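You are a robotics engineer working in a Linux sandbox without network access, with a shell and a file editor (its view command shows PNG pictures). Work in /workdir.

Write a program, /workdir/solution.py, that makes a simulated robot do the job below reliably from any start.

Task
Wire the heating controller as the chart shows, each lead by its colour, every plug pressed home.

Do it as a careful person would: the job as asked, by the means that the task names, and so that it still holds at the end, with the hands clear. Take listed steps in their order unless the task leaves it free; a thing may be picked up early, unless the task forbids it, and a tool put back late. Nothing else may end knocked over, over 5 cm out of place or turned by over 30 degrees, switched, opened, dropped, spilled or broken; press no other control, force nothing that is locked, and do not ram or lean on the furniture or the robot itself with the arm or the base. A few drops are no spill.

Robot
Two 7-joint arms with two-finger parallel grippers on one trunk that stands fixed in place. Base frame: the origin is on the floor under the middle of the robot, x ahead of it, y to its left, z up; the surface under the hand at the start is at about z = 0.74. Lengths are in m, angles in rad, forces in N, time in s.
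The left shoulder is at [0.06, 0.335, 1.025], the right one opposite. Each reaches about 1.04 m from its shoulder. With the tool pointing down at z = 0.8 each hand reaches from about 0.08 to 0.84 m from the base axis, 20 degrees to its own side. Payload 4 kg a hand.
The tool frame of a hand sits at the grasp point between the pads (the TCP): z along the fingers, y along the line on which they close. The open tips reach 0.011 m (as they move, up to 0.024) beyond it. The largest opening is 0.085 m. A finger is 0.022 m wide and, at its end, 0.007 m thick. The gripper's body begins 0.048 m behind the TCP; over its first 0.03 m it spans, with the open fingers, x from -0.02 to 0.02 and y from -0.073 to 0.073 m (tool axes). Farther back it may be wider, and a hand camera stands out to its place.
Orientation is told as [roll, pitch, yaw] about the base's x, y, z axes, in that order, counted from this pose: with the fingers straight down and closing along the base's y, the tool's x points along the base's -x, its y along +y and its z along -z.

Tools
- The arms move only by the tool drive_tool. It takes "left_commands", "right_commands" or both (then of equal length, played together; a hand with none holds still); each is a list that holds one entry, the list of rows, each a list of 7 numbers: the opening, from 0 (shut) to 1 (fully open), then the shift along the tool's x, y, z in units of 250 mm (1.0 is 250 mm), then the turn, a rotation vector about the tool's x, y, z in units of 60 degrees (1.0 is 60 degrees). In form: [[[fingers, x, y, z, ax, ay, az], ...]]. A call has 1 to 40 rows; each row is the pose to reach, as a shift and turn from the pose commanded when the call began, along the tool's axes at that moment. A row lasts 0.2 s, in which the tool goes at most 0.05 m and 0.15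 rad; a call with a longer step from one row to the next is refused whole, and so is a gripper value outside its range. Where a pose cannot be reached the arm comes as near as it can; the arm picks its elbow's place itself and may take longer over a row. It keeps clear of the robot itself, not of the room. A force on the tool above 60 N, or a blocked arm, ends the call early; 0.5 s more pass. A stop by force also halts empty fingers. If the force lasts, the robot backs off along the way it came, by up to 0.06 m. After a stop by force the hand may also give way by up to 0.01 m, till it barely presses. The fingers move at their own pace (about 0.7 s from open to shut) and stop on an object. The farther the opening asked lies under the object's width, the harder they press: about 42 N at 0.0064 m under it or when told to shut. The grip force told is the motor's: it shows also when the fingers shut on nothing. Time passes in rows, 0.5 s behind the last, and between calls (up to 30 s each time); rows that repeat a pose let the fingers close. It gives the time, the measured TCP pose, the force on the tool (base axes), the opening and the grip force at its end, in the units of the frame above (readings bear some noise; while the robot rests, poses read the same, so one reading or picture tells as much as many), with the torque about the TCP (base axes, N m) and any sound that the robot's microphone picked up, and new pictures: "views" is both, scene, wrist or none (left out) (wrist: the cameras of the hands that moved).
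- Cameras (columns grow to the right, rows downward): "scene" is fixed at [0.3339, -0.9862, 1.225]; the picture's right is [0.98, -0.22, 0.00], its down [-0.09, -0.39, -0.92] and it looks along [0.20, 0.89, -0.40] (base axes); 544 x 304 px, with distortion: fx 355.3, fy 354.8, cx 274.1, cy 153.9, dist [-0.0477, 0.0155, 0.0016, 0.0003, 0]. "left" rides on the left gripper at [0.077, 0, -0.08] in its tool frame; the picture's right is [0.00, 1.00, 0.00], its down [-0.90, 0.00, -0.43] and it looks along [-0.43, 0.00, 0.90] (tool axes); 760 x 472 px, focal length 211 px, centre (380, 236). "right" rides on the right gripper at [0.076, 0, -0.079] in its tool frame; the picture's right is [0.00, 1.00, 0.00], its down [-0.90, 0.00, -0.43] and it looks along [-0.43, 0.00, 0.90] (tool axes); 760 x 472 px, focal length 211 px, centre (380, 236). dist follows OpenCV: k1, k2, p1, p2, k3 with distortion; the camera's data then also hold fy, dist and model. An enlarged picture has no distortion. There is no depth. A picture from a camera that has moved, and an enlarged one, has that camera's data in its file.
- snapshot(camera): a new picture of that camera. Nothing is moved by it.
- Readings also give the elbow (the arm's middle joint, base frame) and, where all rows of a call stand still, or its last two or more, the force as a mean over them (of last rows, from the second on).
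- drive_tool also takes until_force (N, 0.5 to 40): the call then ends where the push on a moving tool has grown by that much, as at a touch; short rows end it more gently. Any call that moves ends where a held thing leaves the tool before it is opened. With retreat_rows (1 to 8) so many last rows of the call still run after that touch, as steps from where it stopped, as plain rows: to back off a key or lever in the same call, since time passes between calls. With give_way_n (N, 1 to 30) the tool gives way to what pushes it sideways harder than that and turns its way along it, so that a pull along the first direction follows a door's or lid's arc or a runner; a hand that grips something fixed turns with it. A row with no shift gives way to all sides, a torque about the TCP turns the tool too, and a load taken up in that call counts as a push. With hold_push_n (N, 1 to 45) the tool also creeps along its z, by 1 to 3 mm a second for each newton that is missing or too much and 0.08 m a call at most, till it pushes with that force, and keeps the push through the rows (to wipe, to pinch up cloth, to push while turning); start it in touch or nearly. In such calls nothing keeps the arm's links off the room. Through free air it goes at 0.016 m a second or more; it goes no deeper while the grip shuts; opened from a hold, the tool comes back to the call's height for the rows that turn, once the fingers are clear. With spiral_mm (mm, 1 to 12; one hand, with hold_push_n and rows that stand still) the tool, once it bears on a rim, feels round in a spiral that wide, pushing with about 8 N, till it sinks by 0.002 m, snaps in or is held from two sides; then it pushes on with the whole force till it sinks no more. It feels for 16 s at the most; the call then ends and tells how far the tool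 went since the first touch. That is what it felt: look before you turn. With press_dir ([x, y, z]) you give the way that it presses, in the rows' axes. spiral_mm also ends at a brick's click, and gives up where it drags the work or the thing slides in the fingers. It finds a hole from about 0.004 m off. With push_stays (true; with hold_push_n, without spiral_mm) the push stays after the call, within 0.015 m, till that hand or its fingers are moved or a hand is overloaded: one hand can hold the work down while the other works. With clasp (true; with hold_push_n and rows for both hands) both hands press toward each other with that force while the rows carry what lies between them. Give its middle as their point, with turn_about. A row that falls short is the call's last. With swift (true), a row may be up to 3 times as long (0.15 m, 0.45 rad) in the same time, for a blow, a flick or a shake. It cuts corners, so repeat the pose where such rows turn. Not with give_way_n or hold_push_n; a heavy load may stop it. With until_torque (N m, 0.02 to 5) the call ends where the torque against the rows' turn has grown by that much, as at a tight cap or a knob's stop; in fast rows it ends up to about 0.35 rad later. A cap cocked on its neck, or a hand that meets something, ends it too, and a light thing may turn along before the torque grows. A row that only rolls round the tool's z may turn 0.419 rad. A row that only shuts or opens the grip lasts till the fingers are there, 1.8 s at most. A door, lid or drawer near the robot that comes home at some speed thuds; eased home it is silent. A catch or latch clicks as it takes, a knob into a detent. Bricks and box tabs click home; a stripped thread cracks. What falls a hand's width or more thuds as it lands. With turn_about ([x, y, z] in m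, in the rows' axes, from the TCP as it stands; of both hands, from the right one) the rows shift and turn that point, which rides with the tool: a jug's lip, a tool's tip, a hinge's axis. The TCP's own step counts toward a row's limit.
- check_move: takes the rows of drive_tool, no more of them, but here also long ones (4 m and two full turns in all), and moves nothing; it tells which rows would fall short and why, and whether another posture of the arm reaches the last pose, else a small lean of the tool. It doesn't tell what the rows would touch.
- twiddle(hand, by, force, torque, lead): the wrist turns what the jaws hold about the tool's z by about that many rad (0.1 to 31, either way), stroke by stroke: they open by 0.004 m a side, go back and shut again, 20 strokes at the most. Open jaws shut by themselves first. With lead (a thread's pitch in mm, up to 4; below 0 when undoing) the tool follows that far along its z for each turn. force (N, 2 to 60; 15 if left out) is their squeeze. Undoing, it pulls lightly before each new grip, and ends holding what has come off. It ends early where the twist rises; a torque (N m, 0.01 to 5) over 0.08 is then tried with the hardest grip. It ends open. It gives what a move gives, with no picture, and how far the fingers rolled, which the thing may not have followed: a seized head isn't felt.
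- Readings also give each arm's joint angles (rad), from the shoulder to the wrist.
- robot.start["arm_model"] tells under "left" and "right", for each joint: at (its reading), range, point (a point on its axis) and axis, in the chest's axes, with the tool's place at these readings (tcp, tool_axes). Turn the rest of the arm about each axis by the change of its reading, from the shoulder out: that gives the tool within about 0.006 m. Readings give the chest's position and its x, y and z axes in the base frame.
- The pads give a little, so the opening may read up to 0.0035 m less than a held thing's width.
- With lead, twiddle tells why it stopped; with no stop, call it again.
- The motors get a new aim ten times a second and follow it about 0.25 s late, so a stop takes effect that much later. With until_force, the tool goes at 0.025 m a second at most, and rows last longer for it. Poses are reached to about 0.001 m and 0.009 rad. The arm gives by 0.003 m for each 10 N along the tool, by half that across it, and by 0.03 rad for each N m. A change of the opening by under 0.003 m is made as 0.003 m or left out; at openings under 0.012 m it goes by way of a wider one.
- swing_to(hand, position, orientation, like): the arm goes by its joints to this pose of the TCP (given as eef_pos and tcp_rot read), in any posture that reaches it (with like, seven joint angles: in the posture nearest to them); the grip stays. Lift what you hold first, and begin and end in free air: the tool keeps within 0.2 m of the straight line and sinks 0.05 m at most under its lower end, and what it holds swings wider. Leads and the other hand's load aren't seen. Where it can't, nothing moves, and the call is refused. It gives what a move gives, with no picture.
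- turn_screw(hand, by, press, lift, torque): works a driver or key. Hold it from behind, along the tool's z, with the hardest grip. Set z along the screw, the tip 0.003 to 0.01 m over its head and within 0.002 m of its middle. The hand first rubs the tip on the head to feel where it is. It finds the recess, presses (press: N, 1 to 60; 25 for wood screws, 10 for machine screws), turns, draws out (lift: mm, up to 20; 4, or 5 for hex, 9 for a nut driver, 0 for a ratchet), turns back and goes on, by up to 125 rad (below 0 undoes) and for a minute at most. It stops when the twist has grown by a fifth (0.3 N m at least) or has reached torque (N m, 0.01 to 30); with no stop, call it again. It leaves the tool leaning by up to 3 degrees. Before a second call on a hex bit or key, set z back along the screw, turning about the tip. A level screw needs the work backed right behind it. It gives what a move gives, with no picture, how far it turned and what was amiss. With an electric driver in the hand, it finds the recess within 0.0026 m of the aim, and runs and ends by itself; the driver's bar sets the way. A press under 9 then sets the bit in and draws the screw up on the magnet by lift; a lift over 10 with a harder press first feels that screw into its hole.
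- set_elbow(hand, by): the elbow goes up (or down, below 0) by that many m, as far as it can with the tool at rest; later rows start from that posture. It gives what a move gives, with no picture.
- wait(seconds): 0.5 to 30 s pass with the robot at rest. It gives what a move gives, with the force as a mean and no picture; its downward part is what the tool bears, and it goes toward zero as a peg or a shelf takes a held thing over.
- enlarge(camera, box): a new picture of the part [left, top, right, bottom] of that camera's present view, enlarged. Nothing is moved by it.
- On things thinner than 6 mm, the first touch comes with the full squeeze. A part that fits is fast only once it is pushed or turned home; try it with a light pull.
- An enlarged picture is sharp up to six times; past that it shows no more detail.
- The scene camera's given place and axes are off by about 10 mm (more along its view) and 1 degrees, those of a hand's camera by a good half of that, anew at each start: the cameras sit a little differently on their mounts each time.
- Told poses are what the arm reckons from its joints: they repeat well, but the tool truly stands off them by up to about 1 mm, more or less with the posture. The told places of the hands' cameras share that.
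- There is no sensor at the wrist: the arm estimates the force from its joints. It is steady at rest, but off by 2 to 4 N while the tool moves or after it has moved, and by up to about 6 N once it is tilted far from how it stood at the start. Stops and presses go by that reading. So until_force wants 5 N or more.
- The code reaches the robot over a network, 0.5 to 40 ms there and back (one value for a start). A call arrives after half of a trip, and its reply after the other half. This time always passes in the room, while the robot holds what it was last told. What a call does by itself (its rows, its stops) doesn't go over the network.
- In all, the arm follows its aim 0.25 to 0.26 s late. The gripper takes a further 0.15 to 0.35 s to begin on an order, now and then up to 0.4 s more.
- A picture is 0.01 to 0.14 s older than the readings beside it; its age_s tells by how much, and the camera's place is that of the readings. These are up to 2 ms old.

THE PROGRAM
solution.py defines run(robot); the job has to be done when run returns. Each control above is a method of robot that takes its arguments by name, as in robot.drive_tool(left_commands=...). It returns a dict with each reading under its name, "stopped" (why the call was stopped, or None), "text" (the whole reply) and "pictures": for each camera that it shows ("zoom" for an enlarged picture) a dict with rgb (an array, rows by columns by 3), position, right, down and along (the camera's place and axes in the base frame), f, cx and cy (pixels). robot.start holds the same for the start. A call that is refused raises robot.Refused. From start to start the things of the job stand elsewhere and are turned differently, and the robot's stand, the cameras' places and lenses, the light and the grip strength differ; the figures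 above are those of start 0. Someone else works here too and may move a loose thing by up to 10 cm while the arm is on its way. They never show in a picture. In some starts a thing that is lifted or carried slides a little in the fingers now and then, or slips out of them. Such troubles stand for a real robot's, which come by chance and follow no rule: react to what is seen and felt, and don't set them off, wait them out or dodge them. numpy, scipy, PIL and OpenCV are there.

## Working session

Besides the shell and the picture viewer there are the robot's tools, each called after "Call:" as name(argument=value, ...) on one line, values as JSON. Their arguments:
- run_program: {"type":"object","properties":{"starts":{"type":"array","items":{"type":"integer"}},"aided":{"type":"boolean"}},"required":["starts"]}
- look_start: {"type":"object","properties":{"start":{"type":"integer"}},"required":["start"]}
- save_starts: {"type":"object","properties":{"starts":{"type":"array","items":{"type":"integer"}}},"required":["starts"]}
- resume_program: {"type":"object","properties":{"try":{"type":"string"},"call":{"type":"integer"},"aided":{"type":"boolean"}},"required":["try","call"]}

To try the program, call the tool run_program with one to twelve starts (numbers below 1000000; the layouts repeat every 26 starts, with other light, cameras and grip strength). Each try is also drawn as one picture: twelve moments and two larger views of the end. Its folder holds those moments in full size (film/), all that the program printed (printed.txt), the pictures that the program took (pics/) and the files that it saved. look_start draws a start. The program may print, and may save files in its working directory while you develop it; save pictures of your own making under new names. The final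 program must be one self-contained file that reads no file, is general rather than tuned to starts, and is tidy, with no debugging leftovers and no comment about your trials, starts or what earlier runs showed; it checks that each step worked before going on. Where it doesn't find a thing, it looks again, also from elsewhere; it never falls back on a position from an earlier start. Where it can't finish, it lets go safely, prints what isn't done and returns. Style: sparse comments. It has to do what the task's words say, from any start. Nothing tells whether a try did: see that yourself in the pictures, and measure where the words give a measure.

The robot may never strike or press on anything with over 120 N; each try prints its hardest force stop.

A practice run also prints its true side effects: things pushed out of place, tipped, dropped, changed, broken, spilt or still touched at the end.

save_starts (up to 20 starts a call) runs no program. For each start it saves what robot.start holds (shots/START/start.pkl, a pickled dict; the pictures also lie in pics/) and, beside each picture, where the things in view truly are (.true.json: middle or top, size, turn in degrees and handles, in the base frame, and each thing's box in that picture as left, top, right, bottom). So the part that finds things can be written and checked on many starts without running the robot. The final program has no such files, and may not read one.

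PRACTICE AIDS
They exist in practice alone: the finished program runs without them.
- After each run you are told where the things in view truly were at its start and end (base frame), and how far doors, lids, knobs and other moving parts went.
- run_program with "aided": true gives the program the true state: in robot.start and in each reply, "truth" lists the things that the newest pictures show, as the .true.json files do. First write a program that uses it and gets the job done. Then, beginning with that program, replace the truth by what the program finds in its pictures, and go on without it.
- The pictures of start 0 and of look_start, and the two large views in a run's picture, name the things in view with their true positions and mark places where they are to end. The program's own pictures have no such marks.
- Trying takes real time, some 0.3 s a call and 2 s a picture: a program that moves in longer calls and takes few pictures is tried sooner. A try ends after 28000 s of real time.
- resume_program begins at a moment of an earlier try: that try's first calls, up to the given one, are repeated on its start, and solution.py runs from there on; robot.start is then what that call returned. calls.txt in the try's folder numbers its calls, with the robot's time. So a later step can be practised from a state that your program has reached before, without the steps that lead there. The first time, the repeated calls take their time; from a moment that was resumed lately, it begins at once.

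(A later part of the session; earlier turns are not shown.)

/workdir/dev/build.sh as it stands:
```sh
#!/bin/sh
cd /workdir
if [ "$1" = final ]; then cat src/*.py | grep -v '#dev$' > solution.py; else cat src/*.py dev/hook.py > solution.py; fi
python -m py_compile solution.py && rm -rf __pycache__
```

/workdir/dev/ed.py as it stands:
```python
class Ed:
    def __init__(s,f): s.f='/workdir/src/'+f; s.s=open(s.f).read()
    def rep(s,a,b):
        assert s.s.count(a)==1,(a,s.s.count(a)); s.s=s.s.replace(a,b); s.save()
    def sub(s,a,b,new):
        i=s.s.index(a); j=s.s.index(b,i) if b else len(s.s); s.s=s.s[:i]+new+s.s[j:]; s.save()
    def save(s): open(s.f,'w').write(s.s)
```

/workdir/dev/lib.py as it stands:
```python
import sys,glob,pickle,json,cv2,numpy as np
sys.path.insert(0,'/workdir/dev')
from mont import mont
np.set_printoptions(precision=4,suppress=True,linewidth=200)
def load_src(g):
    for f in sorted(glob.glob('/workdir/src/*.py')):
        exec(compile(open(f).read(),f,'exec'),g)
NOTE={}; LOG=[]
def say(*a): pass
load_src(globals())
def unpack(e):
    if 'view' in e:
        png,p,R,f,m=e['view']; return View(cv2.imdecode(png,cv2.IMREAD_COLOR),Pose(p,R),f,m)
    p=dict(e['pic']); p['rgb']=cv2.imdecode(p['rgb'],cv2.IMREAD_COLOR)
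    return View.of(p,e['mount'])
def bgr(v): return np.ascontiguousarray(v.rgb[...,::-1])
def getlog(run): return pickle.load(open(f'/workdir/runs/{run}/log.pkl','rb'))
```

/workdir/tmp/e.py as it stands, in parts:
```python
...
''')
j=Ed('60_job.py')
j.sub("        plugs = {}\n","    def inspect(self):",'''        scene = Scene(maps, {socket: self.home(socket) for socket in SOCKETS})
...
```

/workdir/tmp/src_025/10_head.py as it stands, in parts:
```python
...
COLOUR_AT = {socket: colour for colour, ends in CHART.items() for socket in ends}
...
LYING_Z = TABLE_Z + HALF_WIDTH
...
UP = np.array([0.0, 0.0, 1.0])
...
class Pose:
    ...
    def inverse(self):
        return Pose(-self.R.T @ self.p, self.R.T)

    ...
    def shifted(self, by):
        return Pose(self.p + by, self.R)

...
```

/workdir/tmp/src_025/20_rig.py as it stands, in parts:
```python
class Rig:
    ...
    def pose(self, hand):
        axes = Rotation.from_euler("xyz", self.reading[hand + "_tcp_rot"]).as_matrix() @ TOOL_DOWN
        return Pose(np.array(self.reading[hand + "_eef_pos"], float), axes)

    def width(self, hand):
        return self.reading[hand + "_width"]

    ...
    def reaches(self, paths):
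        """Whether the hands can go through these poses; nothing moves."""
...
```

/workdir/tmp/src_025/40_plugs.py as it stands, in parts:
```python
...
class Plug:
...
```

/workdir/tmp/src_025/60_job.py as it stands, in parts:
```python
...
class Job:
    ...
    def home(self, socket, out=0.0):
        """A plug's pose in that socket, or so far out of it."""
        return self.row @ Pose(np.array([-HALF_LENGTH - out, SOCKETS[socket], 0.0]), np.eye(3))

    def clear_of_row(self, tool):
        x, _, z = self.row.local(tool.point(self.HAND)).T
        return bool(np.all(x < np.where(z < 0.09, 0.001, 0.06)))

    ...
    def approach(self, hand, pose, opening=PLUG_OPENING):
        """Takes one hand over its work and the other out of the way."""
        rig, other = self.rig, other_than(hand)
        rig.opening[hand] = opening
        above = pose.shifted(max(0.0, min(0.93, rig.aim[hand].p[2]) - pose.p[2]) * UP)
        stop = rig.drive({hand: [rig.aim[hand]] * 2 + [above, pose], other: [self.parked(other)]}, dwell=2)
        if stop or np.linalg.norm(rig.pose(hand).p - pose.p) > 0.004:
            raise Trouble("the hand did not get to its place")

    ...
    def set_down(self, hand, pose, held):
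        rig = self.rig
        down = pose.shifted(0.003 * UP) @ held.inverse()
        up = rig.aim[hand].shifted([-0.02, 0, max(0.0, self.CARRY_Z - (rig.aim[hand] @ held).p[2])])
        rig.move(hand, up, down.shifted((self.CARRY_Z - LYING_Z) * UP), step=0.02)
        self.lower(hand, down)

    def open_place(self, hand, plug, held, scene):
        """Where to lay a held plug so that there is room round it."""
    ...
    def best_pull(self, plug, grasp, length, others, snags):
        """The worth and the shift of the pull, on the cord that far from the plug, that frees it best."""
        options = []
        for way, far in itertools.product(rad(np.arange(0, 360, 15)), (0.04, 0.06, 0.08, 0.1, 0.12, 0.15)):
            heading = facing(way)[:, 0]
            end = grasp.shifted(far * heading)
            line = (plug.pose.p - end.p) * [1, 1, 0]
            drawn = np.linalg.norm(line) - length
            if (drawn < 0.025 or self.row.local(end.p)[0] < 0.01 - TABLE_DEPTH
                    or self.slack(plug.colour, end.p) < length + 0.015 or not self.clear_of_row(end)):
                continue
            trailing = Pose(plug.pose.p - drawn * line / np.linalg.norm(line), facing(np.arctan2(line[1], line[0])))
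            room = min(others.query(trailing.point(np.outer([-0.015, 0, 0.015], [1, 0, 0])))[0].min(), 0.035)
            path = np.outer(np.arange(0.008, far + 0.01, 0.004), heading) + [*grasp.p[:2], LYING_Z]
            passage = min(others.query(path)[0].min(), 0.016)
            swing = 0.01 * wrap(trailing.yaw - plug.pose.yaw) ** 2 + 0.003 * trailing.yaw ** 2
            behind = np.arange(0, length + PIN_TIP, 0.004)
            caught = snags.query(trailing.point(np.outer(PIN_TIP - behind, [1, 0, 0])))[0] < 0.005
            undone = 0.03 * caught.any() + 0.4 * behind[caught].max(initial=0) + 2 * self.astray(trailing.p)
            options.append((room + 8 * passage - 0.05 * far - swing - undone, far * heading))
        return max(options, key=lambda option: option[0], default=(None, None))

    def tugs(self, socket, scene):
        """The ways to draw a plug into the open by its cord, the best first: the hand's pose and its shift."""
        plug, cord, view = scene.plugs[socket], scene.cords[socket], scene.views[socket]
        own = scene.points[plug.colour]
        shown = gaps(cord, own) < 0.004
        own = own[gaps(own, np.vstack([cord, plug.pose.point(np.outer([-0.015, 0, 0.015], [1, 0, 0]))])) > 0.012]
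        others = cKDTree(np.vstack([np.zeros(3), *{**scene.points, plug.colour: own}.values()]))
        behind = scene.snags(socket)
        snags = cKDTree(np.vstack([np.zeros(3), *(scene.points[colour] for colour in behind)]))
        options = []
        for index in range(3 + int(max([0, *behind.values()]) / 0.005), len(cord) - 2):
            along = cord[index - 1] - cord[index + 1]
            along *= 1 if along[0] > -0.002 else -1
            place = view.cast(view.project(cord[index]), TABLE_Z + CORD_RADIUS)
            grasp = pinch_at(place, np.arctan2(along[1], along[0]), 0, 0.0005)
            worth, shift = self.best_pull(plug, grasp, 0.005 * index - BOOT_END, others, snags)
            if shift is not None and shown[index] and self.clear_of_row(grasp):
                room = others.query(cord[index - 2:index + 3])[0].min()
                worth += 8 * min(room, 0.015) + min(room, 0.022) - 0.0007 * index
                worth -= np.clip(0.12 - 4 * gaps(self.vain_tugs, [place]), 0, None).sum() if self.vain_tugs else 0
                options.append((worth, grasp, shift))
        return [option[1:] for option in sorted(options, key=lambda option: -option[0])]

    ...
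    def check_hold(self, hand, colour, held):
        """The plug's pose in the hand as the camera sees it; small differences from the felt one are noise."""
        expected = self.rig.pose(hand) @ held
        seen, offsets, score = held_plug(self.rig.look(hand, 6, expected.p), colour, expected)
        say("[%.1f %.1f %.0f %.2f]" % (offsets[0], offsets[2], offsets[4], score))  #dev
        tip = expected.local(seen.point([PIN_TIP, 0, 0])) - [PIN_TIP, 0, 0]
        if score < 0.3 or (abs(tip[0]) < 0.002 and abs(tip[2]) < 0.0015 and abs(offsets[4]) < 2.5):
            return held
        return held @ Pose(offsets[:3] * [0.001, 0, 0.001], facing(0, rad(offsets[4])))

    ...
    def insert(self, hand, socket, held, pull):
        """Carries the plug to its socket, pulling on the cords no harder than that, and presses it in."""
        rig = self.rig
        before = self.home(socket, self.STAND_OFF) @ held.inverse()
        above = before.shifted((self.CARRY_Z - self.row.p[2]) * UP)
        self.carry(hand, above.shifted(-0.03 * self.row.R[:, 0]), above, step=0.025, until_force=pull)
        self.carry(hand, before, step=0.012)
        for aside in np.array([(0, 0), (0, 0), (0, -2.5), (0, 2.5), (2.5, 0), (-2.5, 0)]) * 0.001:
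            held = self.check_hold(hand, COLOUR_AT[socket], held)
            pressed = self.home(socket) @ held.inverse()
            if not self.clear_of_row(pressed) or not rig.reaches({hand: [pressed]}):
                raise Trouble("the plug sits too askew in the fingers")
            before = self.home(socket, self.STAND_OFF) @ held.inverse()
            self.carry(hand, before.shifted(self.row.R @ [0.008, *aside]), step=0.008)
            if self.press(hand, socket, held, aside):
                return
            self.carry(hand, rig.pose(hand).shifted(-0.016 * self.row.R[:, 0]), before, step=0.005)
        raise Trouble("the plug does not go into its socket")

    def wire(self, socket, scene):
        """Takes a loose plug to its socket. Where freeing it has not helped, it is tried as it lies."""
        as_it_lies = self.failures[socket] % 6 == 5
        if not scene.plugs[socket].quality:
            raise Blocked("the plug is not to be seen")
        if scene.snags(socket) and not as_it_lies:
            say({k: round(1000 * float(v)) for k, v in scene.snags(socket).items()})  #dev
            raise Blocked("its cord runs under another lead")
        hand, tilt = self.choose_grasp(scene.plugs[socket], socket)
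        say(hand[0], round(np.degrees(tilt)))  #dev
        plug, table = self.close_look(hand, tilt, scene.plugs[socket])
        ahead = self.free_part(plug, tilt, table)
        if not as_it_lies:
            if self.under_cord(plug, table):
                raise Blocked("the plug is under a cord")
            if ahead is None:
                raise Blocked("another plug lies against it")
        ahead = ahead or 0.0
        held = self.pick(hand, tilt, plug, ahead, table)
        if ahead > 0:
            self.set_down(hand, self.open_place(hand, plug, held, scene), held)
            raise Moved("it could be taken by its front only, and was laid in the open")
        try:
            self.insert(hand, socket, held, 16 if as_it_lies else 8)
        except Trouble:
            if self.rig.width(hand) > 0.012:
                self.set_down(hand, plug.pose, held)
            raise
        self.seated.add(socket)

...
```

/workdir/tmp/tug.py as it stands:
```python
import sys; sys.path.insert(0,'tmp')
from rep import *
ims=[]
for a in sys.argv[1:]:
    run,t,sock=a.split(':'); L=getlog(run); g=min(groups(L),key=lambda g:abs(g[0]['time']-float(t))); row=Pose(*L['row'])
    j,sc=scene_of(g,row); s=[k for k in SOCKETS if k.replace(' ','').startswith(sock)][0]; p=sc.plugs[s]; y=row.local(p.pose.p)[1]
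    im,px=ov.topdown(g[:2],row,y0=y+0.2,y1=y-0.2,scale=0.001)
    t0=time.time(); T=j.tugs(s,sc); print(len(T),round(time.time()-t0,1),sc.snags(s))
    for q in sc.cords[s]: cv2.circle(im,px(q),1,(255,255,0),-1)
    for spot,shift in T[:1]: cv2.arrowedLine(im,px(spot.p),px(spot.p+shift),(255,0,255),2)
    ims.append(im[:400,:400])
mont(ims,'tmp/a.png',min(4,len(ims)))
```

```bash
cd /workdir && python - <<'E'
import sys; sys.path.insert(0,'dev')
from ed import Ed
e=Ed('60_job.py')
e.rep("above = pose.shifted(max(0.0, min(0.93, rig.aim[hand].p[2]) - pose.p[2]) * UP)","above = pose.shifted(max(0.0, min(0.93, rig.aim[hand].p[2]) - pose.p[2]) * np.array([-0.5, 0, 1]))")
e.rep('''"""The plug's pose in the hand as the camera sees it; small differences from the felt one are noise."""''','''"""The plug's pose in the hand if the camera makes it out; small differences from the felt one are noise."""''')
e.rep("""        if score < 0.3 or (abs(tip[0]) < 0.002 and abs(tip[2]) < 0.0015 and abs(offsets[4]) < 2.5):
            return held
""","""        if score < 0.3:
            return None
        if abs(tip[0]) < 0.002 and abs(tip[2]) < 0.0015 and abs(offsets[4]) < 2.5:
            return held
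""")
e.rep("""        for aside in np.array([(0, 0), (0, 0), (0, -2.5), (0, 2.5), (2.5, 0), (-2.5, 0)]) * 0.001:
            held = self.check_hold(hand, COLOUR_AT[socket], held)
            pressed = self.home(socket) @ held.inverse()
            if not self.clear_of_row(pressed) or not rig.reaches({hand: [pressed]}):
""","""        for misses, aside in enumerate(np.array([(0, 0), (0, 0), (0, -2.5), (0, 2.5), (2.5, 0), (-2.5, 0)]) * 0.001):
            seen = self.check_hold(hand, COLOUR_AT[socket], held)
            held = seen or held
            pressed = self.home(socket) @ held.inverse()
            if (misses and not seen) or not self.clear_of_row(pressed) or not rig.reaches({hand: [pressed]}):
""")
e.rep("""        except Trouble:
            if self.rig.width(hand) > 0.012:
                self.set_down(hand, plug.pose, held)
            raise
""","""        except Blocked:
            self.set_down(hand, plug.pose, held)
            raise
        except Trouble:
            if self.rig.width(hand) > 0.012:
                nearby = self.home(socket, 0.13).shifted((LYING_Z - self.row.p[2]) * UP)
                self.set_down(hand, self.open_place(hand, Plug(plug.colour, nearby), held, scene), held)
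            raise
""")
E
python dev/ov.py 025_start2014 5,6,7,10,11,12,14,15,16,17,18,20 0.45 -0.2
```

```text
(no output)
```

View /workdir/tmp/a.png

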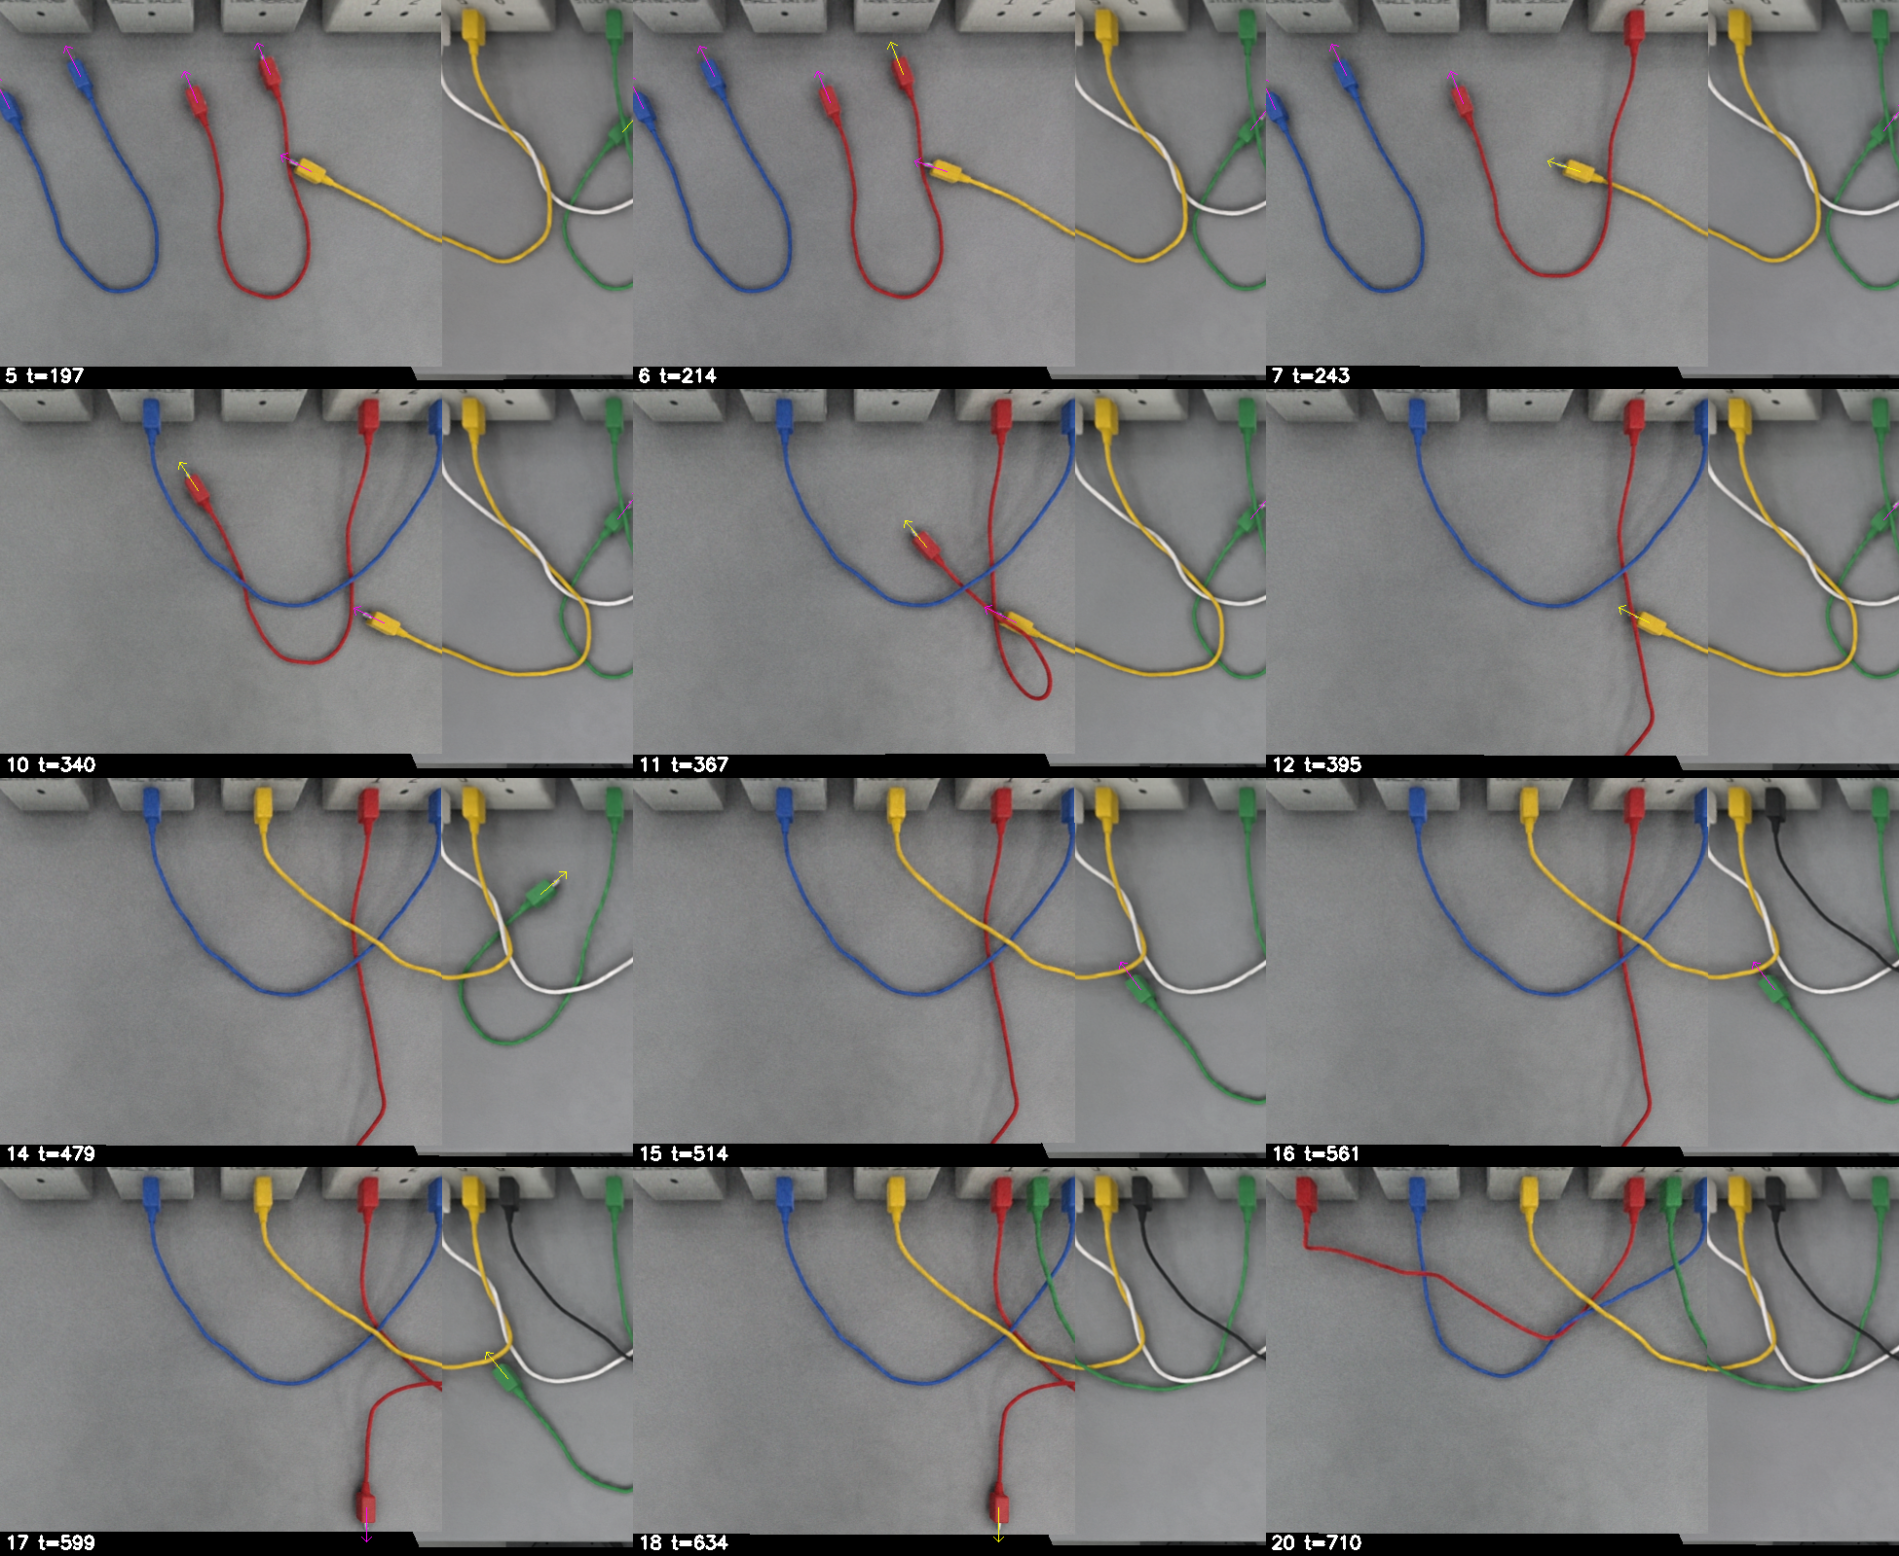

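```bash
cd /workdir && python - <<'E'
import sys; sys.path.insert(0,'dev')
from ed import Ed
e=Ed('60_job.py')
e.rep("""        others = cKDTree(np.vstack([np.zeros(3), *{**scene.points, plug.colour: own}.values()]))
""","""        strangers = np.vstack([np.zeros(3), *{**scene.points, plug.colour: own}.values()])
""")
e.rep("""            along = cord[index - 1] - cord[index + 1]
            along *= 1 if along[0] > -0.002 else -1
""","""            along = (cord[index - 1] - cord[index + 1]) / 0.01
            # Pushed across the part of itself that turns back, the cord would make a loop.
            returning = cord[index + 1:][np.diff(cord[index:], axis=0) @ along > -0.0015]
            others = cKDTree(np.vstack([strangers, returning]))
            along *= 1 if along[0] > -0.2 else -1
""")
E
python tmp/tug.py 025_start2014:340:heating 025_start2014:454:port2 025_start2014:197:port2 025_start2004:400:room 025_start2006:430:port3 025_start2018:400:port1 025_start2010:300:port2 025_start2021:300:heating 2>&1 | tail -12
```

```text
27 0.4 {'blue': np.float64(0.084)}
11 0.2 {'white': np.float64(0.07900000000000001)}
13 0.3 {'white': np.float64(0.07100000000000001)}
20 0.5 {'green': np.float64(0.013000000000000001), 'yellow': np.float64(-0.007999999999999997)}
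27 0.7 {}
45 0.7 {'blue': np.float64(-0.008999999999999998)}
24 0.7 {'white': np.float64(0.012000000000000007)}
Traceback (most recent call last):
  File "/workdir/tmp/tug.py", line 6, in <module>
    j,sc=scene_of(g,row); s=[k for k in SOCKETS if k.replace(' ','').startswith(sock)][0]; p=sc.plugs[s]; y=row.local(p.pose.p)[1]
                                                                                             ~~~~~~~~^^^
KeyError: 'heating pump'
```

```bash
cd /workdir && python tmp/tug.py 025_start2014:340:heating 025_start2014:454:port2 025_start2014:197:port2 025_start2004:400:room 025_start2006:430:port3 025_start2018:400:port1 025_start2010:300:port2 >/dev/null 2>&1
```

```text
(no output)
```

View /workdir/tmp/a.png

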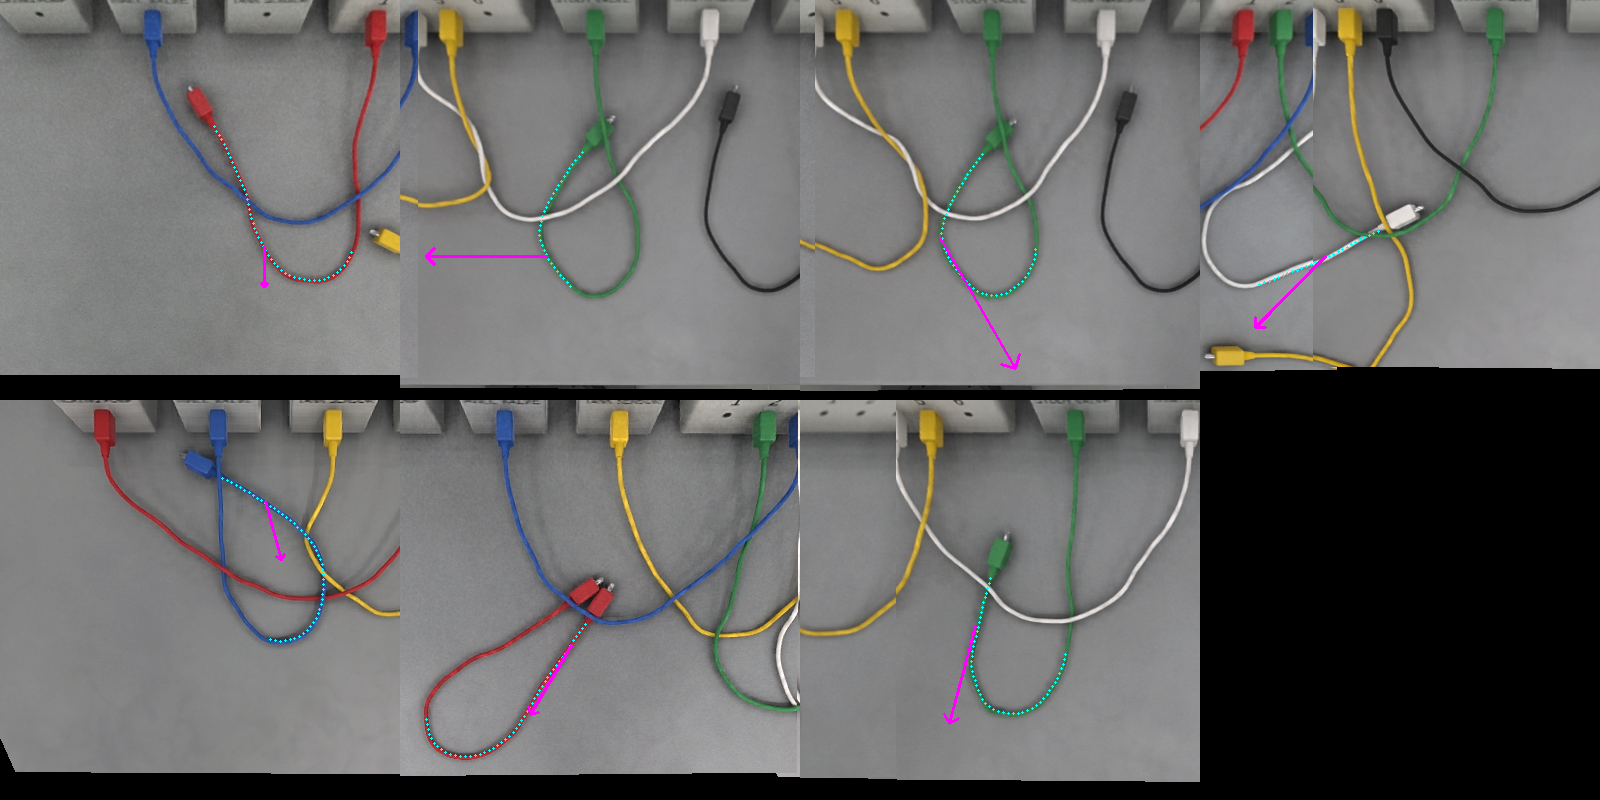

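```bash
cd /workdir && sed -i 's/0.4 \* behind\[caught\].max(initial=0)/0.8 * behind[caught].max(initial=0)/' src/60_job.py && sed -i 's/; print(len(T),round(time.time()-t0,1),sc.snags(s))/; print(T[0][1].round(3))/' tmp/tug.py && python tmp/tug.py 025_start2014:340:heating 025_start2014:454:port2 025_start2014:197:port2 && dev/build.sh
```

```text
[-0.106 -0.106  0.   ]
[-0.116 -0.031  0.   ]
[-0.13  -0.075  0.   ]
```

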